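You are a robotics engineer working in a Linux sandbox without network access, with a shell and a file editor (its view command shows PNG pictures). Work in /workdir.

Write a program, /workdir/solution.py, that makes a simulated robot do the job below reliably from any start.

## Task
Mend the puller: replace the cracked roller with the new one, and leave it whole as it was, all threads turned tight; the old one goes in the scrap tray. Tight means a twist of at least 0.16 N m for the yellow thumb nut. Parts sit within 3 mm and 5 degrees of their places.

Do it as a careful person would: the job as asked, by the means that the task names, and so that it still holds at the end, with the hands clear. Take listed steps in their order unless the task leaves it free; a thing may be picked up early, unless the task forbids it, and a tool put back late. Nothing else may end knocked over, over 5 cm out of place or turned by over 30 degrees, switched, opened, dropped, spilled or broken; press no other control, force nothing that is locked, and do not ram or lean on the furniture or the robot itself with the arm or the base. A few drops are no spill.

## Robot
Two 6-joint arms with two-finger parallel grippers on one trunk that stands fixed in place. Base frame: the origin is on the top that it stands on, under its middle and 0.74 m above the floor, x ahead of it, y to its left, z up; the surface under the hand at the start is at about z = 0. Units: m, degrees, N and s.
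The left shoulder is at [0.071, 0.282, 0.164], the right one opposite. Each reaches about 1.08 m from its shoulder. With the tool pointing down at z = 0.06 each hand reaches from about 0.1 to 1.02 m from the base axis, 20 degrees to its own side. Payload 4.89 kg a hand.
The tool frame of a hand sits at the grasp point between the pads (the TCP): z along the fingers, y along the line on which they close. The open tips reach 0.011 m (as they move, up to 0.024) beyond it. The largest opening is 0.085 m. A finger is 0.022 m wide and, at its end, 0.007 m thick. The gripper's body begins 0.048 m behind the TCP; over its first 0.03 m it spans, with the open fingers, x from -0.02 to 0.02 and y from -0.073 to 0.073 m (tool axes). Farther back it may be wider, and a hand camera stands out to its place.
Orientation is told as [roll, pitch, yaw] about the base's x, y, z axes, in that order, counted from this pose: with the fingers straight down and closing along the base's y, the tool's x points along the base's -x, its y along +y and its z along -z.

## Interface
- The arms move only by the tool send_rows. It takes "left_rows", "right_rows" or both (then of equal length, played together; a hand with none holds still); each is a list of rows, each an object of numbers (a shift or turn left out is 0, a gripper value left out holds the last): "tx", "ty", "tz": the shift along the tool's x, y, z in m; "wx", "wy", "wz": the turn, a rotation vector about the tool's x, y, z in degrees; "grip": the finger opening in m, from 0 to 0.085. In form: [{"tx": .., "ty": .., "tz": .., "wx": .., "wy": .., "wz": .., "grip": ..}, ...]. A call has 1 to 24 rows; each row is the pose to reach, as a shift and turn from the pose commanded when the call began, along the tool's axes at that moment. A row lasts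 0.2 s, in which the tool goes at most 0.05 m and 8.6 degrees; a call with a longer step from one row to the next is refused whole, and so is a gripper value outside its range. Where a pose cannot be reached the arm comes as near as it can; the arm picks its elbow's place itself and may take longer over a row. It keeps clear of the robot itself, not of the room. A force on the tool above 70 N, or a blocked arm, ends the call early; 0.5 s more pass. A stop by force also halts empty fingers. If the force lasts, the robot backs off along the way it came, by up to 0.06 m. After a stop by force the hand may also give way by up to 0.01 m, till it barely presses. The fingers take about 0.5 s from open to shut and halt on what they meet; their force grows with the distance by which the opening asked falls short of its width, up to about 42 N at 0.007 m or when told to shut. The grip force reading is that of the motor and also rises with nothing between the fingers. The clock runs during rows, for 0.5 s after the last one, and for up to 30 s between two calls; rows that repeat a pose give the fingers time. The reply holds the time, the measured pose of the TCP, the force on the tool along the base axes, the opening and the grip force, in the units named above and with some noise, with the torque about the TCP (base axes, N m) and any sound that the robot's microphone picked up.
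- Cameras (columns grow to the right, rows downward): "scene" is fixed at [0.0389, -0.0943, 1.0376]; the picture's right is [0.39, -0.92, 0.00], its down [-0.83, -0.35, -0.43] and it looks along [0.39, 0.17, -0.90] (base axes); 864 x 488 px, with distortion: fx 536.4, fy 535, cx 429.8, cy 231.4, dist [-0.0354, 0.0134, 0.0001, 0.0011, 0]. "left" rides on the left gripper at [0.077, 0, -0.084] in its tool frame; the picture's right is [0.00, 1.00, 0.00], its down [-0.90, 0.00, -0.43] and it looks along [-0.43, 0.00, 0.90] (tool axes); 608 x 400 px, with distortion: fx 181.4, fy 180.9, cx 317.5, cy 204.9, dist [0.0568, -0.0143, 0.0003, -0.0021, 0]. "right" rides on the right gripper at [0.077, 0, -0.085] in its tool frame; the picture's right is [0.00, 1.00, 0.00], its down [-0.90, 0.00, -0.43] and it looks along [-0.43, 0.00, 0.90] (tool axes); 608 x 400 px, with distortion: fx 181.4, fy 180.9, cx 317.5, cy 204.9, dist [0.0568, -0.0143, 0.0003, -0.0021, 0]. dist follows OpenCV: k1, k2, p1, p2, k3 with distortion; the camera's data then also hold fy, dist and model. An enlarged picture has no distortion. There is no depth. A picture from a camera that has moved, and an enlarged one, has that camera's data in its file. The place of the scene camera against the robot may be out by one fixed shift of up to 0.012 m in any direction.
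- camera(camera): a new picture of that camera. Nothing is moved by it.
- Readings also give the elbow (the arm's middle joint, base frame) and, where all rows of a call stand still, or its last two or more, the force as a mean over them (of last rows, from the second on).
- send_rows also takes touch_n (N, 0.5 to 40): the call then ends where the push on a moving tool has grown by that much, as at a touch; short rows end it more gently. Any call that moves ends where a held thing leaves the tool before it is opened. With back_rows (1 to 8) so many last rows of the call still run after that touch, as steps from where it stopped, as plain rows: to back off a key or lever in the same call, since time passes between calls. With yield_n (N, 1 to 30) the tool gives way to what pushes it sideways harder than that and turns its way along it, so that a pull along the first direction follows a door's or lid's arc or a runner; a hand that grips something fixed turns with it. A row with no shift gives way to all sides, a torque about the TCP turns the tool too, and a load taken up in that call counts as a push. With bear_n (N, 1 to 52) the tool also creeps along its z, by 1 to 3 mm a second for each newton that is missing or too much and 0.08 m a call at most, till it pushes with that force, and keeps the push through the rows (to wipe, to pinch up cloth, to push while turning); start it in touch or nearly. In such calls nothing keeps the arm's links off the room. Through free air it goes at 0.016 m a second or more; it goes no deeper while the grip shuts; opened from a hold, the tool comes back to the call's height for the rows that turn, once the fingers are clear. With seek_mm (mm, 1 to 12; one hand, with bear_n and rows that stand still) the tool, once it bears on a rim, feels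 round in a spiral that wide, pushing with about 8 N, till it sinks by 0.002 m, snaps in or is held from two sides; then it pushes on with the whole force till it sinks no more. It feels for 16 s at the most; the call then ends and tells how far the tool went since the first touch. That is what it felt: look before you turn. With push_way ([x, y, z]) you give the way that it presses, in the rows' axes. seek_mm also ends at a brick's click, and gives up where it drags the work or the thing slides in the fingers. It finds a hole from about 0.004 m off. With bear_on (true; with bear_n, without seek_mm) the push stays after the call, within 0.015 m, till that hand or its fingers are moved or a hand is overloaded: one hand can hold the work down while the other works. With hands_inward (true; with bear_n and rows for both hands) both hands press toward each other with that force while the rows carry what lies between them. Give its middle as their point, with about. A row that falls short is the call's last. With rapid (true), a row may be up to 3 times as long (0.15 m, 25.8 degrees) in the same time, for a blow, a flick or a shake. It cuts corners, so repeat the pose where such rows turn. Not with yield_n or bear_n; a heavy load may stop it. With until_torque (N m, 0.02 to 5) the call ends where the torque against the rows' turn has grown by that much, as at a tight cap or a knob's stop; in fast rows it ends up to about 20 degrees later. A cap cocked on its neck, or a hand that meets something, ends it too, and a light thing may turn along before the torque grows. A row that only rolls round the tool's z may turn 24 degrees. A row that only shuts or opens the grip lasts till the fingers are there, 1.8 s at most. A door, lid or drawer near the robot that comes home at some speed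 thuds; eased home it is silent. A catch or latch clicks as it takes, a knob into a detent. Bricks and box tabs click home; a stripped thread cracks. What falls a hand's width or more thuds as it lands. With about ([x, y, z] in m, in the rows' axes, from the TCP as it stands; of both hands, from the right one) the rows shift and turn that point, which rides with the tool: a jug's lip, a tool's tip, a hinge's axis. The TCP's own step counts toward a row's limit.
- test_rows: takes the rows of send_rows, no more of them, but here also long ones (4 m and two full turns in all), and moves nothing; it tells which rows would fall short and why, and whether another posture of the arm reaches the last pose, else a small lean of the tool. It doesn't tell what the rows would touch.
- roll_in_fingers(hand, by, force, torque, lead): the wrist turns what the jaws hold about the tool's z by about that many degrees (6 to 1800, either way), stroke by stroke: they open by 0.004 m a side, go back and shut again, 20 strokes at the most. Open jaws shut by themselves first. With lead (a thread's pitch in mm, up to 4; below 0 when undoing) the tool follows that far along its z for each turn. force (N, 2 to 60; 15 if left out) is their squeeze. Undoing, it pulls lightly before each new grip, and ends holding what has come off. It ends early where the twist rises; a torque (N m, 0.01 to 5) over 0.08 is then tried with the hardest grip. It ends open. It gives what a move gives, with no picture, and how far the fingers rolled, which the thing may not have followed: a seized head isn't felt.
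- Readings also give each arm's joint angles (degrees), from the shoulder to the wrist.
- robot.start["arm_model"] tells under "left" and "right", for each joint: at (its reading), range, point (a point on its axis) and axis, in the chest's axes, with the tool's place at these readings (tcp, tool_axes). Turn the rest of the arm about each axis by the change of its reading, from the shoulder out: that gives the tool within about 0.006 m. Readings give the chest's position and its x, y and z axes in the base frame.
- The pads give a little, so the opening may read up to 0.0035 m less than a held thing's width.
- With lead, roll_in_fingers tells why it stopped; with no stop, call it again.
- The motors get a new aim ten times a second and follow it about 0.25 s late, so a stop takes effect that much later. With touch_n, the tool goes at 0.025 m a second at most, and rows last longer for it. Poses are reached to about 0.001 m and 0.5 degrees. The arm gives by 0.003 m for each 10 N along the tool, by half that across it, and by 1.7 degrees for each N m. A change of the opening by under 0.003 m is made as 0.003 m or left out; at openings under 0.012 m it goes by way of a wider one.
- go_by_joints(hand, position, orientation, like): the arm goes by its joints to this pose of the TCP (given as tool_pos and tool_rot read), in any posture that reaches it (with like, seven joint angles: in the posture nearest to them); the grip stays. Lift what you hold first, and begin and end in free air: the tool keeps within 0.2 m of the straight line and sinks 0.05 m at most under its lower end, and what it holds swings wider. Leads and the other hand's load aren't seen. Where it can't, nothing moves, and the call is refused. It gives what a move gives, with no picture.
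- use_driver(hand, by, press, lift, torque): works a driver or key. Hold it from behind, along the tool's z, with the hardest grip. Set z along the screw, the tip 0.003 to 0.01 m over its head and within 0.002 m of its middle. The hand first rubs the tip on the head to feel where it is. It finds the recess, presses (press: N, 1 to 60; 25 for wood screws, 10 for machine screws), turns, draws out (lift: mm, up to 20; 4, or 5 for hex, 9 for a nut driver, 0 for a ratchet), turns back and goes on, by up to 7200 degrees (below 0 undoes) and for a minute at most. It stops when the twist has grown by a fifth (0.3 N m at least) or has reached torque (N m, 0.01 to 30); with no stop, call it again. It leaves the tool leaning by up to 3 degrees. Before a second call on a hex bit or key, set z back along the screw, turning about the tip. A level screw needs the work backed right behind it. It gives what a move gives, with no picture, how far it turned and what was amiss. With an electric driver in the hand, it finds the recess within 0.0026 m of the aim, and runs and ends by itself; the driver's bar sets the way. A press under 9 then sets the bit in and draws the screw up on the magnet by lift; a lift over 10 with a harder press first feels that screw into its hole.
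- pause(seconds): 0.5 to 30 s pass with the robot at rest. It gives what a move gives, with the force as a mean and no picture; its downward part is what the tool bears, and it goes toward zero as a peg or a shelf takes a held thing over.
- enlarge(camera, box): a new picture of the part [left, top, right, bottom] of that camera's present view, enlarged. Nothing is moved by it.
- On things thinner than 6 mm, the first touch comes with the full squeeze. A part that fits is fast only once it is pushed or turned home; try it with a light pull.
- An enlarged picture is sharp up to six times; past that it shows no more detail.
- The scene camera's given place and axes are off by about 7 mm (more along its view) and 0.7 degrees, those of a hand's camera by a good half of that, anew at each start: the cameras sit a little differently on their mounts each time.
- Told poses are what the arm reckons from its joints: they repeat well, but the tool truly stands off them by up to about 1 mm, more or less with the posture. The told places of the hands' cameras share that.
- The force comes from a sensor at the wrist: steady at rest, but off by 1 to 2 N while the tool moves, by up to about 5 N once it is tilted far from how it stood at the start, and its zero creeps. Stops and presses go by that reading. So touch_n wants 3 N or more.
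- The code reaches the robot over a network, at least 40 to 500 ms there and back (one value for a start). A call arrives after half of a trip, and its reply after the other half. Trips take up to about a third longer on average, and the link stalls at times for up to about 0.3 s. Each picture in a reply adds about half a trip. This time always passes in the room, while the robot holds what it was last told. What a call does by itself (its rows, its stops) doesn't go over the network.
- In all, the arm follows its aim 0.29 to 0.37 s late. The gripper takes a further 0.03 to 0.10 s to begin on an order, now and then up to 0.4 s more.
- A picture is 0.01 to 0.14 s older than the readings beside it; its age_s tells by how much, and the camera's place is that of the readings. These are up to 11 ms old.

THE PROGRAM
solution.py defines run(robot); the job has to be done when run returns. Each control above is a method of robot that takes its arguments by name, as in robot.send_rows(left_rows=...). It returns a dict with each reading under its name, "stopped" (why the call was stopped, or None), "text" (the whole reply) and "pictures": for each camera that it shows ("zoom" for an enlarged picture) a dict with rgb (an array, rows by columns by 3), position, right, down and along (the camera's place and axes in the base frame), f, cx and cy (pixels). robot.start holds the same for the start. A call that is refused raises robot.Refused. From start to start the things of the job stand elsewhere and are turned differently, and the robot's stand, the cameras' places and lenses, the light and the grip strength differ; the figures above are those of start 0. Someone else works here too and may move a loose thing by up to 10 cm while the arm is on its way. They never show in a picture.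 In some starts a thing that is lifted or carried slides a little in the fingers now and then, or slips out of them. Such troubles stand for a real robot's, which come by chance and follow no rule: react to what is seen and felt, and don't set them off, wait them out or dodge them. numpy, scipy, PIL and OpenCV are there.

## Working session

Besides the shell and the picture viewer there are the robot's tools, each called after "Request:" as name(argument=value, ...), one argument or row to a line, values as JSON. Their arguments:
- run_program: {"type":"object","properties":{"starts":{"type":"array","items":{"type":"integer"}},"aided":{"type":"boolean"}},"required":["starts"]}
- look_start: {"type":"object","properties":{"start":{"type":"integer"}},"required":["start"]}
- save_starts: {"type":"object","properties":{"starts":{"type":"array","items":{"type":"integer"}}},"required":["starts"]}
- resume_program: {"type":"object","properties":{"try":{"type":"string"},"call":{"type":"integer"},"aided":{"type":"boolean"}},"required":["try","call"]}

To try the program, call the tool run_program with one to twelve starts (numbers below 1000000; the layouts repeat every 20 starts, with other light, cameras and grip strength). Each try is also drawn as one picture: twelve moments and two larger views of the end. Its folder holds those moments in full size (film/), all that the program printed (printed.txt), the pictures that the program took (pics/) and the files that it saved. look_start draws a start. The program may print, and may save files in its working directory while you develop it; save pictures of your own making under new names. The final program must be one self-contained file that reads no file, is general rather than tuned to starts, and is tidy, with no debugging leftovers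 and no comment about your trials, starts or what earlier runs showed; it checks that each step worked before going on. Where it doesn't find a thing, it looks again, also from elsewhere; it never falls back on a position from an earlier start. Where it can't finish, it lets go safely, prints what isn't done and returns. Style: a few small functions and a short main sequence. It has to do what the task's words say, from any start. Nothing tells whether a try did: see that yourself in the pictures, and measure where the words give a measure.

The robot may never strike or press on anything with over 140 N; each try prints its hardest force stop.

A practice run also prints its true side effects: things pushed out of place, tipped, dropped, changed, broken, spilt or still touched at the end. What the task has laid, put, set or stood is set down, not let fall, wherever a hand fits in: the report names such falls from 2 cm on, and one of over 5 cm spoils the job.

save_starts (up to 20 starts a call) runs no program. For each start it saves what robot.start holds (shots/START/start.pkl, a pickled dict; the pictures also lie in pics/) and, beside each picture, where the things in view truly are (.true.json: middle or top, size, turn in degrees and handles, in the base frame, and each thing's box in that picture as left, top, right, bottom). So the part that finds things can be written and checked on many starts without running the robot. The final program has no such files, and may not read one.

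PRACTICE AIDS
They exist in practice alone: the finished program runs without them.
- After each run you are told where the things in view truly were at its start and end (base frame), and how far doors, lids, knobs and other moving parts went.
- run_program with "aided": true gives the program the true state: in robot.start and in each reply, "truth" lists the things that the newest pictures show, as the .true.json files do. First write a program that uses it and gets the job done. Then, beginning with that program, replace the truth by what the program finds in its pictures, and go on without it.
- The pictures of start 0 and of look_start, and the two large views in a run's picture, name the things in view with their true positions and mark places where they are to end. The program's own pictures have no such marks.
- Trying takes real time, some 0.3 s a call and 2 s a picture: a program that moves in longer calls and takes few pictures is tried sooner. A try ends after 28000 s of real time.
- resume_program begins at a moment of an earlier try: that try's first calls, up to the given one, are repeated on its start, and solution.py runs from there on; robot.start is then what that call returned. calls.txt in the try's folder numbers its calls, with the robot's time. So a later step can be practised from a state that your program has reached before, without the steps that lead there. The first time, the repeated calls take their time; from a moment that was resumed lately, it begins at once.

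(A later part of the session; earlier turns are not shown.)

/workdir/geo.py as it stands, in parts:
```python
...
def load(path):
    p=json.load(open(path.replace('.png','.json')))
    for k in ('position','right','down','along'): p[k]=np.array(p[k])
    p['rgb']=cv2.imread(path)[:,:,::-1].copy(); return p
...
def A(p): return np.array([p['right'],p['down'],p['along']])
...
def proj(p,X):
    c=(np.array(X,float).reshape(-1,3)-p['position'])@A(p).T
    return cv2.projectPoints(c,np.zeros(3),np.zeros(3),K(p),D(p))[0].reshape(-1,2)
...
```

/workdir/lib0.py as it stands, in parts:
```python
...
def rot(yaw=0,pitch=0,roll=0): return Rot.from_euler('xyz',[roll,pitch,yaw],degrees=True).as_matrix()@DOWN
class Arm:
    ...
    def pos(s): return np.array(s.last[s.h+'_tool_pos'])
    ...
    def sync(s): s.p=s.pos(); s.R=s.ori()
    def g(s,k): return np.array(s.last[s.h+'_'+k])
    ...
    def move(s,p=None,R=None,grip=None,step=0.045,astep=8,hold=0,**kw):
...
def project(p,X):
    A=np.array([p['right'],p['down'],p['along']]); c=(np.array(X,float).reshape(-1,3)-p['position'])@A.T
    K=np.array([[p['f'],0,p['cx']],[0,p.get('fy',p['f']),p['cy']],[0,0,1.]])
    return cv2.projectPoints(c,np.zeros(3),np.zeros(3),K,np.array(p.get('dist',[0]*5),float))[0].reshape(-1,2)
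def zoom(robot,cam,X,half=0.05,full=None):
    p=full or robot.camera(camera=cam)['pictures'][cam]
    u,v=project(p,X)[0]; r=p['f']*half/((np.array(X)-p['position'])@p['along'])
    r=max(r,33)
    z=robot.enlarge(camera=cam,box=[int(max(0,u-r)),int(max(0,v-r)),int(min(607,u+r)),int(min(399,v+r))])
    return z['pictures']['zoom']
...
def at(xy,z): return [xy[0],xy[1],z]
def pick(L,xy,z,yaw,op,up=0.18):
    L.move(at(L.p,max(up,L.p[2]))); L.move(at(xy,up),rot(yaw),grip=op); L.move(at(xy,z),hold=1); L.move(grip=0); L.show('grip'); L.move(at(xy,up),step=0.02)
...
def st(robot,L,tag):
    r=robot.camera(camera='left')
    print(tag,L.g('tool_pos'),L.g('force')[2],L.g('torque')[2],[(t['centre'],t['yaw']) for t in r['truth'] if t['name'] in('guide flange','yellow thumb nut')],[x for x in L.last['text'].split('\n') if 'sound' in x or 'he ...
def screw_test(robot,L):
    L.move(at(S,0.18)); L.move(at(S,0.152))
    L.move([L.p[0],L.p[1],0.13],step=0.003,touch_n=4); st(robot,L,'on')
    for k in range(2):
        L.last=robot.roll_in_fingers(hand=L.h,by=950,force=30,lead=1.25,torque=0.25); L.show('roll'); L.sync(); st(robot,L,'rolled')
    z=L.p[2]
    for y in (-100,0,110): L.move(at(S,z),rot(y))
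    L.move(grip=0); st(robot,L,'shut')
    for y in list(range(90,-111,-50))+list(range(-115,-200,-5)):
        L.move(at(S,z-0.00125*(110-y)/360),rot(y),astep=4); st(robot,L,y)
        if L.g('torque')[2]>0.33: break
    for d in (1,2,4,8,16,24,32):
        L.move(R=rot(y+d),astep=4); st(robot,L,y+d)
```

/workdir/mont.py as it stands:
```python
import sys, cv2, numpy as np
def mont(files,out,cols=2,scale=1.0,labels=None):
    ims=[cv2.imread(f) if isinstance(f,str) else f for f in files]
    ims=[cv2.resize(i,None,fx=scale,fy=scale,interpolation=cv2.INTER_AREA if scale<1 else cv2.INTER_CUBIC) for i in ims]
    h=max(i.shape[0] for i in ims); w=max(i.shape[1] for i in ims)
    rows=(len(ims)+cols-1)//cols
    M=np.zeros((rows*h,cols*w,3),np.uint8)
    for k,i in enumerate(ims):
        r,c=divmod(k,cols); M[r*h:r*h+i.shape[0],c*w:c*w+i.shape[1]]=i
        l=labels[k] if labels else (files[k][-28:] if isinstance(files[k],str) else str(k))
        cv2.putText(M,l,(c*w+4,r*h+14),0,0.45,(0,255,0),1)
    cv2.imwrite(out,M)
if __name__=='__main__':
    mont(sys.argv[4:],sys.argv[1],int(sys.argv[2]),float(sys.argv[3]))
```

Request:
resume_program(
  try="runs/027_start0",
  call=90,
  aided=true,
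)

```text
start 0: the program ran to its end; ended at 463 s after 77 calls; force stops 0; side effects: wp nut is still touched; picture: runs/030_start0/film.png
truly, at the start (base frame, m): new roller middle [0.343, 0.23, 0.02], turned 41.0 degrees; guide flange middle [0.3, 0.024, 0.098], turned -90.0 degrees; yellow thumb nut middle [0.3, 0.024, 0.114], turned -90.0 degrees; cracked roller middle [0.3, 0.024, 0.07], turned -90.0 degrees; scrap tray top [0.3, -0.27, 0.004], turned 90.0 degrees; leaflet middle [0.546, -0.043, 0.133], turned -93.0 degrees; thread cone middle [0.453, -0.4, 0.068], turned 3.0 degrees; scrap tray middle [0.3, -0.27, 0.015], turned -90.0 degrees
truly, at the end (base frame, m): new roller middle [0.343, 0.23, 0.02], turned 41.0 degrees; guide flange middle [0.3, 0.023, 0.098], turned -90.0 degrees; yellow thumb nut middle [0.3, 0.024, 0.114], turned 77.0 degrees; cracked roller middle [0.3, 0.024, 0.07], turned -90.0 degrees; scrap tray top [0.3, -0.27, 0.004], turned 90.0 degrees; leaflet middle [0.546, -0.043, 0.133], turned -93.0 degrees; thread cone middle [0.453, -0.4, 0.068], turned 3.0 degrees; scrap tray middle [0.3, -0.27, 0.015], turned -90.0 degrees
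32] -0.1 -0.02 [([0.3, 0.023, 0.098], -90.0), ([0.3, 0.024, 0.114], 130.0)] []
-115 [0.3005 0.0244 0.1332] 0.0 0.02 [([0.3, 0.023, 0.098], -90.0), ([0.3, 0.024, 0.114], 125.0)] []
-120 [0.3005 0.0243 0.1331] -0.1 0.0 [([0.3, 0.023, 0.098], -90.0), ([0.3, 0.024, 0.114], 120.0)] []
-125 [0.3005 0.0243 0.1331] -0.3 0.0 [([0.3, 0.023, 0.098], -90.0), ([0.3, 0.024, 0.114], 115.0)] []
-130 [0.3005 0.0243 0.1331] -0.4 0.0 [([0.3, 0.023, 0.098], -90.0), ([0.3, 0.024, 0.114], 110.0)] []
-135 [0.3005 0.0243 0.1331] -0.6 0.01 [([0.3, 0.023, 0.098], -90.0), ([0.3, 0.024, 0.114], 105.0)] []
-140 [0.3006 0.0243 0.1331] 0.1 0.01 [([0.3, 0.023, 0.098], -90.0), ([0.3, 0.024, 0.114], 100.0)] []
-145 [0.3006 0.0242 0.1331] 0.1 -0.02 [([0.3, 0.023, 0.098], -90.0), ([0.3, 0.024, 0.114], 95.0)] []
-150 [0.3006 0.0243 0.133 ] 1.1 0.01 [([0.3, 0.023, 0.098], -90.0), ([0.3, 0.024, 0.114], 90.0)] []
-155 [0.3006 0.0242 0.133 ] -0.1 0.03 [([0.3, 0.023, 0.098], -90.0), ([0.3, 0.024, 0.114], 85.0)] []
-160 [0.3007 0.0242 0.133 ] 0.1 0.0 [([0.3, 0.023, 0.098], -90.0), ([0.3, 0.024, 0.114], 80.0)] []
-165 [0.3007 0.0242 0.133 ] -0.1 0.01 [([0.3, 0.023, 0.098], -90.0), ([0.3, 0.024, 0.114], 75.0)] []
-170 [0.3007 0.0241 0.133 ] 0.2 0.0 [([0.3, 0.023, 0.098], -90.0), ([0.3, 0.024, 0.114], 70.0)] []
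-175 [0.3007 0.0241 0.133 ] 0.4 0.01 [([0.3, 0.023, 0.098], -90.0), ([0.3, 0.024, 0.114], 65.0)] []
-180 [0.3007 0.0241 0.1329] 0.0 0.01 [([0.3, 0.023, 0.098], -90.0), ([0.3, 0.024, 0.114], 60.0)] []
-185 [0.3006 0.0241 0.1329] 0.0 0.01 [([0.3, 0.023, 0.098], -90.0), ([0.3, 0.024, 0.114], 55.0)] []
-190 [0.3006 0.024  0.1329] -0.2 0.01 [([0.3, 0.023, 0.098], -90.0), ([0.3, 0.024, 0.114], 50.0)] []
-195 [0.3006 0.024  0.1329] -0.4 0.0 [([0.3, 0.023, 0.098], -90.0), ([0.3, 0.024, 0.114], 45.0)] []
-194 [0.3006 0.024  0.1329] -0.3 -0.04 [([0.3, 0.023, 0.098], -90.0), ([0.3, 0.024, 0.114], 46.0)] []
-193 [0.3006 0.024  0.1329] -0.3 -0.06 [([0.3, 0.023, 0.098], -90.0), ([0.3, 0.024, 0.114], 47.0)] []
-191 [0.3006 0.024  0.1329] -0.1 -0.04 [([0.3, 0.023, 0.098], -90.0), ([0.3, 0.024, 0.114], 49.0)] []
-187 [0.3006 0.024  0.1329] 0.2 -0.04 [([0.3, 0.023, 0.098], -90.0), ([0.3, 0.024, 0.114], 53.0)] []
-179 [0.3007 0.0241 0.1329] -0.5 -0.06 [([0.3, 0.023, 0.098], -90.0), ([0.3, 0.024, 0.114], 61.0)] []
-171 [0.3007 0.0241 0.133 ] -0.1 -0.03 [([0.3, 0.023, 0.098], -90.0), ([0.3, 0.024, 0.114], 69.0)] []
-163 [0.3007 0.0242 0.133 ] 0.2 -0.04 [([0.3, 0.023, 0.098], -90.0), ([0.3, 0.024, 0.114], 77.0)] []
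```

```bash
cd /workdir; cat runs/030_start0/printed.txt | cut -c1-200
```

```text
grip t 275.4 pos [0.1891, 0.0309, 0.026] [0.0, 0.0, -89.9] F [-0.2, -0.4, 0.6] T [0.05, -0.06, -0.03] op 0.0299 41.7 J [52.5, 7.7, 0.0, 136.3, 144.0, 90.0, -37.4] stop None
on [0.3002 0.0251 0.1396] 0.8 -0.02 [([0.3, 0.023, 0.098], -90.0), ([0.3, 0.024, 0.122], 90.0)] []
roll t 344.0 pos [0.3003, 0.0244, 0.1373] [0.4, 0.4, -140.0] F [0.0, 0.1, -0.5] T [-0.03, 0.01, -0.01] op 0.0447 0.1 J [42.1, 1.5, 0.0, 121.0, 122.9, 90.3, -97.9] stop None
     ['fingers rolled: 950.0', 'strokes: 7']
rolled [0.3003 0.0244 0.1373] -0.5 -0.01 [([0.3, 0.023, 0.098], -90.0), ([0.3, 0.024, 0.119], -140.0)] []
roll t 407.2 pos [0.2992, 0.0246, 0.1338] [0.6, 0.2, 169.7] F [-0.1, -0.1, -0.4] T [0.0, -0.03, -0.02] op 0.0447 0.1 J [41.8, 1.6, 0.0, 121.5, 123.5, 89.6, -148.5] stop None
     ['fingers rolled: 950.0', 'strokes: 6']
rolled [0.2992 0.0246 0.1338] -0.4 -0.02 [([0.3, 0.023, 0.098], -90.0), ([0.3, 0.024, 0.115], -10.0)] []
shut [0.3001 0.0238 0.1342] -0.3 -0.02 [([0.3, 0.023, 0.098], -90.0), ([0.3, 0.024, 0.115], -10.0)] []
90 [0.3    0.0238 0.1341] 0.1 -0.01 [([0.3, 0.023, 0.098], -90.0), ([0.3, 0.024, 0.115], -30.0)] []
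40 [0.2996 0.024  0.1339] -0.2 -0.01 [([0.3, 0.023, 0.098], -90.0), ([0.3, 0.024, 0.115], -80.0)] []
-10 [0.2996 0.0242 0.1337] -0.5 -0.02 [([0.3, 0.023, 0.098], -90.0), ([0.3, 0.024, 0.115], -130.0)] []
-60 [0.3002 0.0243 0.1333] 0.0 -0.01 [([0.3, 0.023, 0.098], -90.0), ([0.3, 0.024, 0.115], 180.0)] []
-110 [0.3005 0.0244 0.1332] -0.1 -0.02 [([0.3, 0.023, 0.098], -90.0), ([0.3, 0.024, 0.114], 130.0)] []
-115 [0.3005 0.0244 0.1332] 0.0 0.02 [([0.3, 0.023, 0.098], -90.0), ([0.3, 0.024, 0.114], 125.0)] []
-120 [0.3005 0.0243 0.1331] -0.1 0.0 [([0.3, 0.023, 0.098], -90.0), ([0.3, 0.024, 0.114], 120.0)] []
-125 [0.3005 0.0243 0.1331] -0.3 0.0 [([0.3, 0.023, 0.098], -90.0), ([0.3, 0.024, 0.114], 115.0)] []
-130 [0.3005 0.0243 0.1331] -0.4 0.0 [([0.3, 0.023, 0.098], -90.0), ([0.3, 0.024, 0.114], 110.0)] []
-135 [0.3005 0.0243 0.1331] -0.6 0.01 [([0.3, 0.023, 0.098], -90.0), ([0.3, 0.024, 0.114], 105.0)] []
-140 [0.3006 0.0243 0.1331] 0.1 0.01 [([0.3, 0.023, 0.098], -90.0), ([0.3, 0.024, 0.114], 100.0)] []
-145 [0.3006 0.0242 0.1331] 0.1 -0.02 [([0.3, 0.023, 0.098], -90.0), ([0.3, 0.024, 0.114], 95.0)] []
-150 [0.3006 0.0243 0.133 ] 1.1 0.01 [([0.3, 0.023, 0.098], -90.0), ([0.3, 0.024, 0.114], 90.0)] []
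-155 [0.3006 0.0242 0.133 ] -0.1 0.03 [([0.3, 0.023, 0.098], -90.0), ([0.3, 0.024, 0.114], 85.0)] []
-160 [0.3007 0.0242 0.133 ] 0.1 0.0 [([0.3, 0.023, 0.098], -90.0), ([0.3, 0.024, 0.114], 80.0)] []
-165 [0.3007 0.0242 0.133 ] -0.1 0.01 [([0.3, 0.023, 0.098], -90.0), ([0.3, 0.024, 0.114], 75.0)] []
-170 [0.3007 0.0241 0.133 ] 0.2 0.0 [([0.3, 0.023, 0.098], -90.0), ([0.3, 0.024, 0.114], 70.0)] []
-175 [0.3007 0.0241 0.133 ] 0.4 0.01 [([0.3, 0.023, 0.098], -90.0), ([0.3, 0.024, 0.114], 65.0)] []
-180 [0.3007 0.0241 0.1329] 0.0 0.01 [([0.3, 0.023, 0.098], -90.0), ([0.3, 0.024, 0.114], 60.0)] []
-185 [0.3006 0.0241 0.1329] 0.0 0.01 [([0.3, 0.023, 0.098], -90.0), ([0.3, 0.024, 0.114], 55.0)] []
-190 [0.3006 0.024  0.1329] -0.2 0.01 [([0.3, 0.023, 0.098], -90.0), ([0.3, 0.024, 0.114], 50.0)] []
-195 [0.3006 0.024  0.1329] -0.4 0.0 [([0.3, 0.023, 0.098], -90.0), ([0.3, 0.024, 0.114], 45.0)] []
-194 [0.3006 0.024  0.1329] -0.3 -0.04 [([0.3, 0.023, 0.098], -90.0), ([0.3, 0.024, 0.114], 46.0)] []
-193 [0.3006 0.024  0.1329] -0.3 -0.06 [([0.3, 0.023, 0.098], -90.0), ([0.3, 0.024, 0.114], 47.0)] []
-191 [0.3006 0.024  0.1329] -0.1 -0.04 [([0.3, 0.023, 0.098], -90.0), ([0.3, 0.024, 0.114], 49.0)] []
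-187 [0.3006 0.024  0.1329] 0.2 -0.04 [([0.3, 0.023, 0.098], -90.0), ([0.3, 0.024, 0.114], 53.0)] []
-179 [0.3007 0.0241 0.1329] -0.5 -0.06 [([0.3, 0.023, 0.098], -90.0), ([0.3, 0.024, 0.114], 61.0)] []
-171 [0.3007 0.0241 0.133 ] -0.1 -0.03 [([0.3, 0.023, 0.098], -90.0), ([0.3, 0.024, 0.114], 69.0)] []
-163 [0.3007 0.0242 0.133 ] 0.2 -0.04 [([0.3, 0.023, 0.098], -90.0), ([0.3, 0.024, 0.114], 77.0)] []
```

```bash
cd /workdir; cat > body.py <<'E'
def run(robot):
    L=Arm(robot,'left')
    z=L.p[2]
    L.move(grip=0.045)
    for y in (-60,0,100): L.move(at(S,z),rot(y))
    L.move(grip=0); st(robot,L,'shut')
    for y in range(70,-200,-5):
        L.move(at(S,z-0.00125*(100-y)/360),rot(y),astep=4); st(robot,L,y)
        if L.g('torque')[2]>0.3: break
    for d in (1,2,4,8,16,24,32):
        L.move(R=rot(y+d),astep=4); st(robot,L,y+d)
E
cat lib0.py body.py > solution.py; tail -3 runs/030_start0/calls.txt
```

```text
165 461.4 s camera
166 462.5 s send_rows
167 462.6 s camera
```

Request:
resume_program(
  try="runs/030_start0",
  call=166,
  aided=true,
)

```text
start 0: the program ran to its end; ended at 496 s after 42 calls; force stops 0; side effects: wp nut is still touched; picture: runs/031_start0/film.png
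truly, at the start (base frame, m): new roller middle [0.343, 0.23, 0.02], turned 41.0 degrees; guide flange middle [0.3, 0.024, 0.098], turned -90.0 degrees; yellow thumb nut middle [0.3, 0.024, 0.114], turned -90.0 degrees; cracked roller middle [0.3, 0.024, 0.07], turned -90.0 degrees; scrap tray top [0.3, -0.27, 0.004], turned 90.0 degrees; leaflet middle [0.546, -0.043, 0.133], turned -93.0 degrees; thread cone middle [0.453, -0.4, 0.068], turned 3.0 degrees; scrap tray middle [0.3, -0.27, 0.015], turned -90.0 degrees
truly, at the end (base frame, m): new roller middle [0.343, 0.23, 0.02], turned 41.0 degrees; guide flange middle [0.3, 0.023, 0.098], turned -90.0 degrees; yellow thumb nut middle [0.3, 0.024, 0.114], turned 38.0 degrees; cracked roller middle [0.3, 0.024, 0.07], turned -90.0 degrees; scrap tray top [0.3, -0.27, 0.004], turned 90.0 degrees; leaflet middle [0.546, -0.043, 0.133], turned -93.0 degrees; thread cone middle [0.453, -0.4, 0.068], turned 3.0 degrees; scrap tray middle [0.3, -0.27, 0.015], turned -90.0 degrees
shut [0.3003 0.0237 0.1335] 0.1 -0.05 [([0.3, 0.023, 0.098], -90.0), ([0.3, 0.024, 0.114], 77.0)] []
70 [0.3001 0.0238 0.1334] -0.2 0.01 [([0.3, 0.023, 0.098], -90.0), ([0.3, 0.024, 0.114], 47.0)] []
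65 [0.3001 0.0238 0.1334] -0.2 0.02 [([0.3, 0.023, 0.098], -90.0), ([0.3, 0.024, 0.114], 42.0)] []
60 [0.3    0.0238 0.1334] -0.6 0.01 [([0.3, 0.023, 0.098], -90.0), ([0.3, 0.024, 0.114], 37.0)] []
55 [0.3    0.0238 0.1333] -0.5 -0.01 [([0.3, 0.023, 0.098], -90.0), ([0.3, 0.024, 0.114], 32.0)] []
50 [0.3    0.0238 0.1333] -0.5 -0.01 [([0.3, 0.023, 0.098], -90.0), ([0.3, 0.024, 0.114], 27.0)] []
45 [0.3    0.0239 0.1333] -0.5 0.01 [([0.3, 0.023, 0.098], -90.0), ([0.3, 0.024, 0.114], 22.0)] []
40 [0.2999 0.0239 0.1333] 0.1 0.0 [([0.3, 0.023, 0.098], -90.0), ([0.3, 0.024, 0.114], 17.0)] []
35 [0.2999 0.0239 0.1333] -0.4 -0.01 [([0.3, 0.023, 0.098], -90.0), ([0.3, 0.024, 0.114], 12.0)] []
30 [0.2999 0.0239 0.1333] 0.0 0.01 [([0.3, 0.023, 0.098], -90.0), ([0.3, 0.024, 0.114], 7.0)] []
25 [0.2999 0.024  0.1333] 0.0 0.2 [([0.3, 0.023, 0.098], -90.0), ([0.3, 0.024, 0.114], 7.0)] []
20 [0.3    0.0241 0.1333] 0.0 0.53 [([0.3, 0.023, 0.098], -90.0), ([0.3, 0.024, 0.114], 7.0)] []
21 [0.3    0.0241 0.1333] -0.1 0.03 [([0.3, 0.023, 0.098], -90.0), ([0.3, 0.024, 0.114], 7.0)] []
22 [0.3    0.0241 0.1333] 0.4 -0.05 [([0.3, 0.023, 0.098], -90.0), ([0.3, 0.024, 0.114], 8.0)] []
24 [0.3    0.024  0.1333] -0.4 -0.05 [([0.3, 0.023, 0.098], -90.0), ([0.3, 0.024, 0.114], 10.0)] []
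28 [0.3    0.024  0.1333] -0.5 -0.05 [([0.3, 0.023, 0.098], -90.0), ([0.3, 0.024, 0.114], 14.0)] []
36 [0.3    0.024  0.1333] 0.3 -0.03 [([0.3, 0.023, 0.098], -90.0), ([0.3, 0.024, 0.114], 22.0)] []
44 [0.3    0.024  0.1334] -0.3 -0.05 [([0.3, 0.023, 0.098], -90.0), ([0.3, 0.024, 0.114], 29.0)] []
52 [0.3001 0.0239 0.1334] -0.5 -0.05 [([0.3, 0.023, 0.098], -90.0), ([0.3, 0.024, 0.114], 38.0)] []
```

```bash
cd /workdir; cat runs/031_start0/printed.txt | cut -c1-200
```

```text
shut [0.3003 0.0237 0.1335] 0.1 -0.05 [([0.3, 0.023, 0.098], -90.0), ([0.3, 0.024, 0.114], 77.0)] []
70 [0.3001 0.0238 0.1334] -0.2 0.01 [([0.3, 0.023, 0.098], -90.0), ([0.3, 0.024, 0.114], 47.0)] []
65 [0.3001 0.0238 0.1334] -0.2 0.02 [([0.3, 0.023, 0.098], -90.0), ([0.3, 0.024, 0.114], 42.0)] []
60 [0.3    0.0238 0.1334] -0.6 0.01 [([0.3, 0.023, 0.098], -90.0), ([0.3, 0.024, 0.114], 37.0)] []
55 [0.3    0.0238 0.1333] -0.5 -0.01 [([0.3, 0.023, 0.098], -90.0), ([0.3, 0.024, 0.114], 32.0)] []
50 [0.3    0.0238 0.1333] -0.5 -0.01 [([0.3, 0.023, 0.098], -90.0), ([0.3, 0.024, 0.114], 27.0)] []
45 [0.3    0.0239 0.1333] -0.5 0.01 [([0.3, 0.023, 0.098], -90.0), ([0.3, 0.024, 0.114], 22.0)] []
40 [0.2999 0.0239 0.1333] 0.1 0.0 [([0.3, 0.023, 0.098], -90.0), ([0.3, 0.024, 0.114], 17.0)] []
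35 [0.2999 0.0239 0.1333] -0.4 -0.01 [([0.3, 0.023, 0.098], -90.0), ([0.3, 0.024, 0.114], 12.0)] []
30 [0.2999 0.0239 0.1333] 0.0 0.01 [([0.3, 0.023, 0.098], -90.0), ([0.3, 0.024, 0.114], 7.0)] []
25 [0.2999 0.024  0.1333] 0.0 0.2 [([0.3, 0.023, 0.098], -90.0), ([0.3, 0.024, 0.114], 7.0)] []
20 [0.3    0.0241 0.1333] 0.0 0.53 [([0.3, 0.023, 0.098], -90.0), ([0.3, 0.024, 0.114], 7.0)] []
21 [0.3    0.0241 0.1333] -0.1 0.03 [([0.3, 0.023, 0.098], -90.0), ([0.3, 0.024, 0.114], 7.0)] []
22 [0.3    0.0241 0.1333] 0.4 -0.05 [([0.3, 0.023, 0.098], -90.0), ([0.3, 0.024, 0.114], 8.0)] []
24 [0.3    0.024  0.1333] -0.4 -0.05 [([0.3, 0.023, 0.098], -90.0), ([0.3, 0.024, 0.114], 10.0)] []
28 [0.3    0.024  0.1333] -0.5 -0.05 [([0.3, 0.023, 0.098], -90.0), ([0.3, 0.024, 0.114], 14.0)] []
36 [0.3    0.024  0.1333] 0.3 -0.03 [([0.3, 0.023, 0.098], -90.0), ([0.3, 0.024, 0.114], 22.0)] []
44 [0.3    0.024  0.1334] -0.3 -0.05 [([0.3, 0.023, 0.098], -90.0), ([0.3, 0.024, 0.114], 29.0)] []
52 [0.3001 0.0239 0.1334] -0.5 -0.05 [([0.3, 0.023, 0.098], -90.0), ([0.3, 0.024, 0.114], 38.0)] []
```

```bash
cd /workdir; cat > body.py <<'E'
def run(robot):
    L=Arm(robot,'left')
    L.move(grip=0.085)
    L.move(at(S,0.17),rot(-30))
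    L.move([0.29,0.004,0.17],rot(0,-42))
    L.move([0.29,0.004,0.115],rot(0,-42),hold=2)
    p=robot.camera(camera='left')['pictures']['left']
    u,v=project(p,[0.3,0.004,0.102])[0]
    print(u,v,L.pos(),p['position'])
    u,v=318,256
    for k in range(3): robot.enlarge(camera='left',box=[u-66,v-44,u+66,v+44])
E
cat lib0.py body.py > solution.py; grep -n . runs/031_start0/calls.txt | tail -18 | head -4
```

```text
191:191 486.5 s send_rows
192:192 486.6 s camera
193:193 487.7 s send_rows
194:194 487.8 s camera
```

Request:
resume_program(
  try="runs/004_start0",
  call=16,
  aided=true,
)

```text
start 0: the program ran to its end; ended at 28 s after 8 calls; force stops 0; side effects: none; picture: runs/032_start0/film.png
truly, at the start (base frame, m): new roller middle [0.343, 0.23, 0.02], turned 41.0 degrees; guide flange middle [0.3, 0.024, 0.098], turned -90.0 degrees; yellow thumb nut middle [0.3, 0.024, 0.114], turned -90.0 degrees; cracked roller middle [0.3, 0.024, 0.07], turned -90.0 degrees; scrap tray top [0.3, -0.27, 0.004], turned 90.0 degrees; leaflet middle [0.546, -0.043, 0.133], turned -93.0 degrees; thread cone middle [0.453, -0.4, 0.068], turned 3.0 degrees; scrap tray middle [0.3, -0.27, 0.015], turned -90.0 degrees
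truly, at the end (base frame, m): new roller middle [0.343, 0.23, 0.02], turned 41.0 degrees; guide flange middle [0.3, 0.024, 0.098], turned -90.0 degrees; yellow thumb nut middle [0.3, 0.024, 0.114], turned -90.0 degrees; cracked roller middle [0.3, 0.024, 0.07], turned -90.0 degrees; scrap tray top [0.3, -0.27, 0.004], turned 90.0 degrees; leaflet middle [0.546, -0.043, 0.133], turned -93.0 degrees; scrap tray middle [0.3, -0.27, 0.015], turned -90.0 degrees; thread cone middle [0.453, -0.4, 0.068], turned 3.0 degrees
317.0268478806312 241.04909819278754 [0.2904 0.0041 0.1143] [0.1771 0.0042 0.1263]
```

Request:
resume_program(
  try="runs/019_start0",
  call=156,
  aided=true,
)

```text
start 0: the program ran to its end; ended at 508 s after 8 calls; force stops 0; side effects: none; picture: runs/033_start0/film.png
truly, at the start (base frame, m): new roller middle [0.343, 0.23, 0.02], turned 41.0 degrees; guide flange middle [0.3, 0.024, 0.098], turned -90.0 degrees; yellow thumb nut middle [0.3, 0.024, 0.114], turned -90.0 degrees; cracked roller middle [0.3, 0.024, 0.07], turned -90.0 degrees; scrap tray top [0.3, -0.27, 0.004], turned 90.0 degrees; leaflet middle [0.546, -0.043, 0.133], turned -93.0 degrees; thread cone middle [0.453, -0.4, 0.068], turned 3.0 degrees; scrap tray middle [0.3, -0.27, 0.015], turned -90.0 degrees
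truly, at the end (base frame, m): new roller middle [0.3, 0.024, 0.07], turned 30.0 degrees; guide flange middle [0.299, 0.023, 0.098], turned -90.0 degrees; yellow thumb nut middle [0.3, 0.024, 0.114], turned 79.0 degrees; cracked roller middle [0.38, 0.13, 0.02], turned -90.0 degrees; scrap tray top [0.3, -0.27, 0.004], turned 90.0 degrees; leaflet middle [0.546, -0.043, 0.133], turned -93.0 degrees; scrap tray middle [0.3, -0.27, 0.015], turned -90.0 degrees; thread cone middle [0.453, -0.4, 0.068], turned 3.0 degrees
317.0805063709136 240.49479575759074 [0.2899 0.0043 0.1149] [0.1764 0.0063 0.1268]
```

Request:
resume_program(
  try="runs/018_start0",
  call=157,
  aided=true,
)

```text
start 0: the program ran to its end; ended at 512 s after 8 calls; force stops 0; side effects: none; picture: runs/034_start0/film.png
truly, at the start (base frame, m): new roller middle [0.343, 0.23, 0.02], turned 41.0 degrees; guide flange middle [0.3, 0.024, 0.098], turned -90.0 degrees; yellow thumb nut middle [0.3, 0.024, 0.114], turned -90.0 degrees; cracked roller middle [0.3, 0.024, 0.07], turned -90.0 degrees; scrap tray top [0.3, -0.27, 0.004], turned 90.0 degrees; leaflet middle [0.546, -0.043, 0.133], turned -93.0 degrees; thread cone middle [0.453, -0.4, 0.068], turned 3.0 degrees; scrap tray middle [0.3, -0.27, 0.015], turned -90.0 degrees
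truly, at the end (base frame, m): new roller middle [0.3, 0.024, 0.07], turned 31.0 degrees; guide flange middle [0.212, 0.129, 0.008], turned -90.0 degrees; yellow thumb nut middle [0.3, 0.024, 0.114], turned -11.0 degrees; cracked roller middle [0.38, 0.13, 0.02], turned -90.0 degrees; scrap tray top [0.3, -0.27, 0.004], turned 90.0 degrees; leaflet middle [0.546, -0.043, 0.133], turned -93.0 degrees; scrap tray middle [0.3, -0.27, 0.015], turned -90.0 degrees; thread cone middle [0.453, -0.4, 0.068], turned 3.0 degrees
318.4256272420517 239.9603550350133 [0.2897 0.0034 0.1151] [0.1763 0.0044 0.1265]
```

Request:
resume_program(
  try="runs/016_start0",
  call=93,
  aided=true,
)

```text
start 0: the program ran to its end; ended at 423 s after 8 calls; force stops 0; side effects: none; picture: runs/035_start0/film.png
truly, at the start (base frame, m): new roller middle [0.343, 0.23, 0.02], turned 41.0 degrees; guide flange middle [0.3, 0.024, 0.098], turned -90.0 degrees; yellow thumb nut middle [0.3, 0.024, 0.114], turned -90.0 degrees; cracked roller middle [0.3, 0.024, 0.07], turned -90.0 degrees; scrap tray top [0.3, -0.27, 0.004], turned 90.0 degrees; leaflet middle [0.546, -0.043, 0.133], turned -93.0 degrees; thread cone middle [0.453, -0.4, 0.068], turned 3.0 degrees; scrap tray middle [0.3, -0.27, 0.015], turned -90.0 degrees
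truly, at the end (base frame, m): new roller middle [0.343, 0.23, 0.02], turned 41.0 degrees; guide flange middle [0.3, 0.024, 0.098], turned -90.0 degrees; yellow thumb nut middle [0.3, 0.024, 0.114], turned -140.0 degrees; cracked roller middle [0.3, 0.024, 0.07], turned -90.0 degrees; scrap tray top [0.3, -0.27, 0.004], turned 90.0 degrees; leaflet middle [0.546, -0.043, 0.133], turned -93.0 degrees; scrap tray middle [0.3, -0.27, 0.015], turned -90.0 degrees; thread cone middle [0.453, -0.4, 0.068], turned 3.0 degrees
317.4215819775681 240.6757913274428 [0.2899 0.004  0.1147] [0.1765 0.0056 0.1258]
```

```bash
cd /workdir; python3 mont.py v/a.png 2 1.0 $(for r in 032 033 034 035; do ls runs/${r}_start0/pics/*zoom.png | head -1; done)
```

```text
(no output)
```

View /workdir/v/a.png

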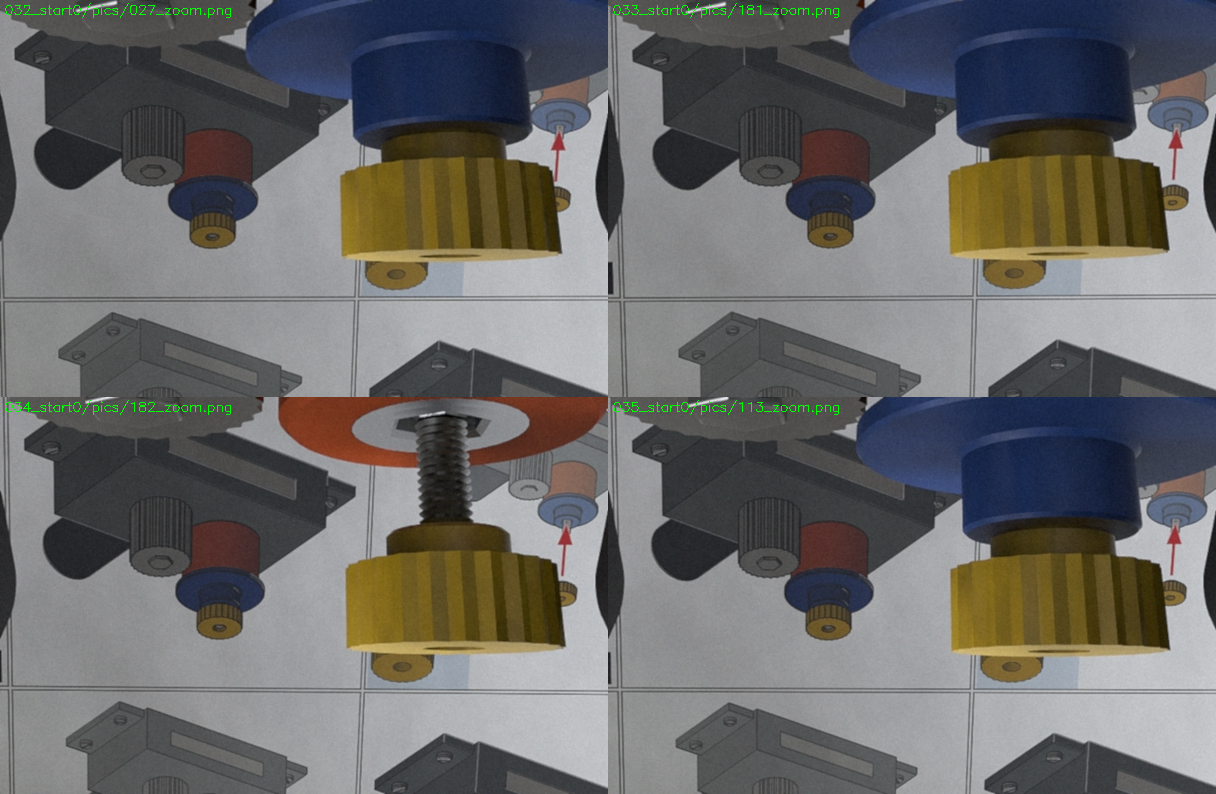

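```bash
cd /workdir; python3 - <<'E'
from geo import *
import glob
def plane(p,x,y0,y1,z0,z1,res=0.00005):
    ys=np.arange(y0,y1,res); zs=np.arange(z0,z1,res); Y,Z=np.meshgrid(ys,zs)
    uv=proj(p,np.c_[np.full(Y.size,x),Y.ravel(),Z.ravel()]).reshape(*Y.shape,2).astype(np.float32)
    return cv2.remap(p['rgb'].astype(np.float32).mean(2),uv[...,0],uv[...,1],cv2.INTER_CUBIC,borderMode=cv2.BORDER_REPLICATE)
ref=None; out=[]
for r in ('032','033','034','035'):
    fs=sorted(glob.glob(f'runs/{r}_start0/pics/*zoom.png'))
    for f in fs:
        p=load(f)
        a=plane(p,0.3,0.018,0.031,0.1175,0.1215); b=plane(p,0.318,-0.036,-0.014,0.081,0.0865); c=plane(p,0.5,-0.06,0,0.09,0.13,0.00015)
        if ref is None: ref=(a,b,c)
        o=[]
        for i,j in zip(ref,(a,b,c)):
            w=np.eye(2,3,dtype=np.float32); cv2.findTransformECC(i,j,w,cv2.MOTION_TRANSLATION,(3,200,1e-6),None,5); o.append(w[:,2]*0.05)
        print(r,o, 'nut-pinch',o[0][1]-o[1][1])
    out+= [a.astype(np.uint8)[...,None].repeat(3,2),b.astype(np.uint8)[...,None].repeat(3,2)]
from mont import mont
mont(out,'v/a.png',2)
E
```

```text
032 [array([ 0., -0.], dtype=float32), array([-0., -0.], dtype=float32), array([ 0., -0.], dtype=float32)] nut-pinch -6.4329186e-10
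032 [array([-0.0153,  0.0862], dtype=float32), array([-0.0104,  0.0862], dtype=float32), array([-0.0125,  0.0298], dtype=float32)] nut-pinch -2.8908253e-05
032 [array([-0.0036,  0.0647], dtype=float32), array([-0.006 ,  0.0604], dtype=float32), array([-0.0083,  0.0231], dtype=float32)] nut-pinch 0.0043068416
033 [array([1.4065, 0.2271], dtype=float32), array([0.9868, 0.2952], dtype=float32), array([-0.0009,  0.0919], dtype=float32)] nut-pinch -0.06813373
033 [array([1.4159, 0.2129], dtype=float32), array([0.9911, 0.2885], dtype=float32), array([0.0005, 0.0919], dtype=float32)] nut-pinch -0.07564904
033 [array([1.4131, 0.1888], dtype=float32), array([0.993, 0.263], dtype=float32), array([0.0024, 0.0773], dtype=float32)] nut-pinch -0.07424432
034 [array([ 0.1952, -0.0116], dtype=float32), array([-0.0077, -0.0145], dtype=float32), array([-0.009 ,  0.0005], dtype=float32)] nut-pinch 0.0028562155
034 [array([ 0.1807, -0.0283], dtype=float32), array([-0.0188, -0.0348], dtype=float32), array([-0.0197, -0.0003], dtype=float32)] nut-pinch 0.006547028
034 [array([0.1821, 0.0473], dtype=float32), array([-0.023 ,  0.0403], dtype=float32), array([-0.0184,  0.019 ], dtype=float32)] nut-pinch 0.007007953
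035 [array([0.943 , 0.0631], dtype=float32), array([0.6735, 0.0179], dtype=float32), array([0.0137, 0.0069], dtype=float32)] nut-pinch 0.04519013
035 [array([0.9424, 0.0505], dtype=float32), array([0.6691, 0.0187], dtype=float32), array([0.0152, 0.0054], dtype=float32)] nut-pinch 0.031835392
035 [array([0.9432, 0.0373], dtype=float32), array([0.6814, 0.0047], dtype=float32), array([ 0.0154, -0.0003], dtype=float32)] nut-pinch 0.032645974
```

View /workdir/v/a.png

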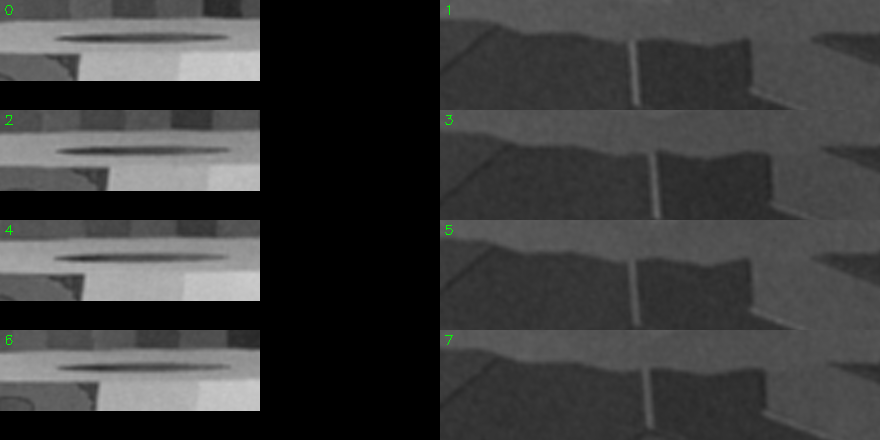

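```bash
cd /workdir; python3 - <<'E'
from geo import *
import glob
def plane(p,x,y0,y1,z0,z1,res=0.00005):
    ys=np.arange(y0,y1,res); zs=np.arange(z0,z1,res); Y,Z=np.meshgrid(ys,zs)
    uv=proj(p,np.c_[np.full(Y.size,x),Y.ravel(),Z.ravel()]).reshape(*Y.shape,2).astype(np.float32)
    return cv2.remap(p['rgb'].astype(np.float32).mean(2),uv[...,0],uv[...,1],cv2.INTER_CUBIC,borderMode=cv2.BORDER_REPLICATE)
for r in ('032','033','034','035'):
    fs=sorted(glob.glob(f'runs/{r}_start0/pics/*zoom.png'))
    for f in fs:
        p=load(f)
        a=plane(p,0.3,0.018,0.031,0.1175,0.1215); b=plane(p,0.318,-0.036,-0.014,0.081,0.0865)
        pr=a[:,70:130].mean(1); k=25+pr[25:48].argmin(); w=np.clip(min(pr[k-9],pr[k+9])-pr[k-9:k+10],0,None); zh=(w*np.arange(k-9,k+10)).sum()/w.sum()
        sh={'032':0,'033':20,'034':0,'035':13}[r]
        e=-np.diff(cv2.GaussianBlur(b,(0,0),2),axis=0)
        cols=np.r_[100:175,205:290]+sh
        E=np.clip(e[25:60,cols],0,None)**3; zp=((E*np.arange(25,60)[:,None]).sum(0)/E.sum(0)).mean()
        print(r,'%.3f %.3f diff %.3f'%(zh*.05,zp*.05,(zh-zp)*.05))
E
```

```text
032 1.829 1.842 diff -0.013
032 1.915 1.933 diff -0.017
032 1.899 1.905 diff -0.006
033 2.067 2.153 diff -0.086
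033 2.057 2.142 diff -0.085
033 2.031 2.114 diff -0.083
034 1.816 1.839 diff -0.023
034 1.798 1.815 diff -0.016
034 1.874 1.881 diff -0.007
035 1.886 1.925 diff -0.039
035 1.876 1.914 diff -0.038
035 1.865 1.911 diff -0.046
```

```bash
cd /workdir; python3 - <<'E'
from geo import *
import glob
from scipy.spatial.transform import Rotation as Rot
ref=None
for r in ('032','033','034','035'):
    f=sorted(glob.glob(f'runs/{r}_start0/pics/*zoom.png'))[0]
    p=load(f)
    if ref is None: ref=p
    print(r,p['position'],Rot.from_matrix(A(p).T@A(ref)).as_rotvec(degrees=True),p['f'],p['cx'],p['cy'], proj(p,[[0.3,0.024,0.122],[0.318,-0.022,0.087],[0.5,-0.02,0.12]]).ravel())
E
cat runs/033_start0/pics/181_zoom.json
```

```text
032 [0.1771 0.0042 0.1263] [-0.  0.  0.] 828.0 300.9 -32.2 [442.9405 276.0125 150.4714  68.2155 234.1167 291.6054]
033 [0.1764 0.0063 0.1268] [ 0.1182 -0.0096 -1.0088] 828.0 300.9 -32.2 [442.6803 271.8314 153.5398  67.4032 244.2182 290.1146]
034 [0.1763 0.0044 0.1265] [-0.5885 -0.3024 -0.4171] 828.0 300.9 -32.2 [447.2461 271.2168 158.7213  62.7145 240.5989 285.3039]
035 [0.1765 0.0056 0.1259] [-0.3567 -0.388  -0.7039] 828.0 300.9 -32.2 [443.434  273.6904 154.7058  65.2322 241.6289 285.9285]
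{"position": [0.1764, 0.0063, 0.1268], "right": [0.0175, 0.9998, 0.0062], "down": [0.3817, -0.0124, 0.9242], "along": [0.9241, -0.0139, -0.3819], "f": 828.0, "cx": 300.9, "cy": -32.2, "age_s": 0.091}
```

```bash
cd /workdir; python3 - <<'E'
s=open('lib0.py').read()
i=s.index('def screw_test')
s=s[:i]+'''def screw_test(robot,L):
    L.move(at(S,0.18)); L.move(at(S,0.152))
    L.move([L.p[0],L.p[1],0.13],step=0.003,touch_n=4); st(robot,L,'on')
    for k in range(2):
        L.last=robot.roll_in_fingers(hand=L.h,by=1000,force=30,lead=1.25,torque=0.25); L.sync(); st(robot,L,'rolled')
    z=L.p[2]
    for y in (-100,0,110): L.move(at(S,z),rot(y))
    L.move(grip=0); st(robot,L,'shut')
    for y in list(range(90,20,-35))+list(range(10,-200,-6)):
        L.move(at(S,z-0.00125*(110-y)/360),rot(y),astep=4); st(robot,L,y)
        if L.g('torque')[2]>0.3: break
    for d in (1,2,4,8,16,24,32):
        L.move(R=rot(y+d),astep=4); st(robot,L,y+d)
'''
open('lib0.py','w').write(s)
E
cat > body.py <<'E'
def run(robot):
    L=Arm(robot,'left')
    L.move(grip=0.045)
    pick(L,[0.1896,0.0295],0.026,-90,0.05)
    screw_test(robot,L)
E
cat lib0.py body.py > solution.py
```

```text
(no output)
```

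Request:
resume_program(
  try="runs/018_start0",
  call=39,
  aided=true,
)

```text
start 0: the program ran to its end; ended at 429 s after 93 calls; force stops 0; side effects: wp nut is still touched; picture: runs/036_start0/film.png
truly, at the start (base frame, m): new roller middle [0.343, 0.23, 0.02], turned 41.0 degrees; guide flange middle [0.3, 0.024, 0.098], turned -90.0 degrees; yellow thumb nut middle [0.3, 0.024, 0.114], turned -90.0 degrees; cracked roller middle [0.3, 0.024, 0.07], turned -90.0 degrees; scrap tray top [0.3, -0.27, 0.004], turned 90.0 degrees; leaflet middle [0.546, -0.043, 0.133], turned -93.0 degrees; thread cone middle [0.453, -0.4, 0.068], turned 3.0 degrees; scrap tray middle [0.3, -0.27, 0.015], turned -90.0 degrees
truly, at the end (base frame, m): new roller middle [0.343, 0.23, 0.02], turned 41.0 degrees; guide flange middle [0.3, 0.024, 0.098], turned -90.0 degrees; yellow thumb nut middle [0.3, 0.024, 0.114], turned 120.0 degrees; cracked roller middle [0.3, 0.024, 0.07], turned -90.0 degrees; scrap tray top [0.3, -0.27, 0.004], turned 90.0 degrees; leaflet middle [0.546, -0.043, 0.133], turned -93.0 degrees; thread cone middle [0.453, -0.4, 0.068], turned 3.0 degrees; scrap tray middle [0.3, -0.27, 0.015], turned -90.0 degrees
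02 [([0.3, 0.024, 0.098], -90.0), ([0.3, 0.024, 0.115], -170.0)] []
-56 [0.3    0.0246 0.1346] 0.3 0.01 [([0.3, 0.024, 0.098], -90.0), ([0.3, 0.024, 0.115], -176.0)] []
-62 [0.3    0.0246 0.1346] -0.2 0.01 [([0.3, 0.024, 0.098], -90.0), ([0.3, 0.024, 0.115], 178.0)] []
-68 [0.3001 0.0246 0.1346] 0.0 0.02 [([0.3, 0.024, 0.098], -90.0), ([0.3, 0.024, 0.115], 172.0)] []
-74 [0.3001 0.0246 0.1346] -0.4 0.03 [([0.3, 0.024, 0.098], -90.0), ([0.3, 0.024, 0.115], 166.0)] []
-80 [0.3001 0.0246 0.1345] -0.1 0.0 [([0.3, 0.024, 0.098], -90.0), ([0.3, 0.024, 0.115], 160.0)] []
-86 [0.3001 0.0246 0.1345] 0.3 0.02 [([0.3, 0.024, 0.098], -90.0), ([0.3, 0.024, 0.115], 154.0)] []
-92 [0.3001 0.0246 0.1345] -0.5 0.01 [([0.3, 0.024, 0.098], -90.0), ([0.3, 0.024, 0.115], 148.0)] []
-98 [0.3002 0.0246 0.1345] -0.7 0.01 [([0.3, 0.024, 0.098], -90.0), ([0.3, 0.024, 0.115], 142.0)] []
-104 [0.3002 0.0246 0.1345] 0.4 0.03 [([0.3, 0.024, 0.098], -90.0), ([0.3, 0.024, 0.114], 136.0)] []
-110 [0.3002 0.0246 0.1344] 0.2 0.0 [([0.3, 0.024, 0.098], -90.0), ([0.3, 0.024, 0.114], 130.0)] []
-116 [0.3002 0.0245 0.1344] -0.5 0.01 [([0.3, 0.024, 0.098], -90.0), ([0.3, 0.024, 0.114], 124.0)] []
-122 [0.3002 0.0245 0.1344] -0.1 0.01 [([0.3, 0.024, 0.098], -90.0), ([0.3, 0.024, 0.114], 118.0)] []
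-128 [0.3003 0.0244 0.1344] -0.4 0.08 [([0.3, 0.024, 0.098], -90.0), ([0.3, 0.024, 0.114], 112.0)] []
-134 [0.3005 0.0242 0.1344] -0.3 0.17 [([0.3, 0.024, 0.098], -90.0), ([0.3, 0.024, 0.114], 106.0)] []
-140 [0.3005 0.0241 0.1344] -0.2 0.22 [([0.3, 0.024, 0.098], -90.0), ([0.3, 0.024, 0.114], 100.0)] []
-146 [0.3004 0.0241 0.1344] 0.1 0.25 [([0.3, 0.024, 0.098], -90.0), ([0.3, 0.024, 0.114], 95.0)] []
-152 [0.3004 0.0241 0.1344] -0.6 0.33 [([0.3, 0.024, 0.098], -90.0), ([0.3, 0.024, 0.114], 89.0)] []
-151 [0.3004 0.0241 0.1344] -0.3 -0.3 [([0.3, 0.024, 0.098], -90.0), ([0.3, 0.024, 0.114], 89.0)] []
-150 [0.3004 0.0241 0.1344] -0.4 -0.31 [([0.3, 0.024, 0.098], -90.0), ([0.3, 0.024, 0.114], 89.0)] []
-148 [0.3004 0.0241 0.1344] -0.6 -0.33 [([0.3, 0.024, 0.098], -90.0), ([0.3, 0.024, 0.114], 91.0)] []
-144 [0.3003 0.0241 0.1344] -0.5 -0.32 [([0.3, 0.024, 0.098], -90.0), ([0.3, 0.024, 0.114], 95.0)] []
-136 [0.3003 0.0241 0.1345] -0.6 -0.19 [([0.3, 0.024, 0.098], -90.0), ([0.3, 0.024, 0.114], 104.0)] []
-128 [0.3004 0.0241 0.1345] 0.5 -0.09 [([0.3, 0.024, 0.098], -90.0), ([0.3, 0.024, 0.114], 112.0)] []
-120 [0.3004 0.0242 0.1345] -0.1 -0.05 [([0.3, 0.024, 0.098], -90.0), ([0.3, 0.024, 0.114], 120.0)] []
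```

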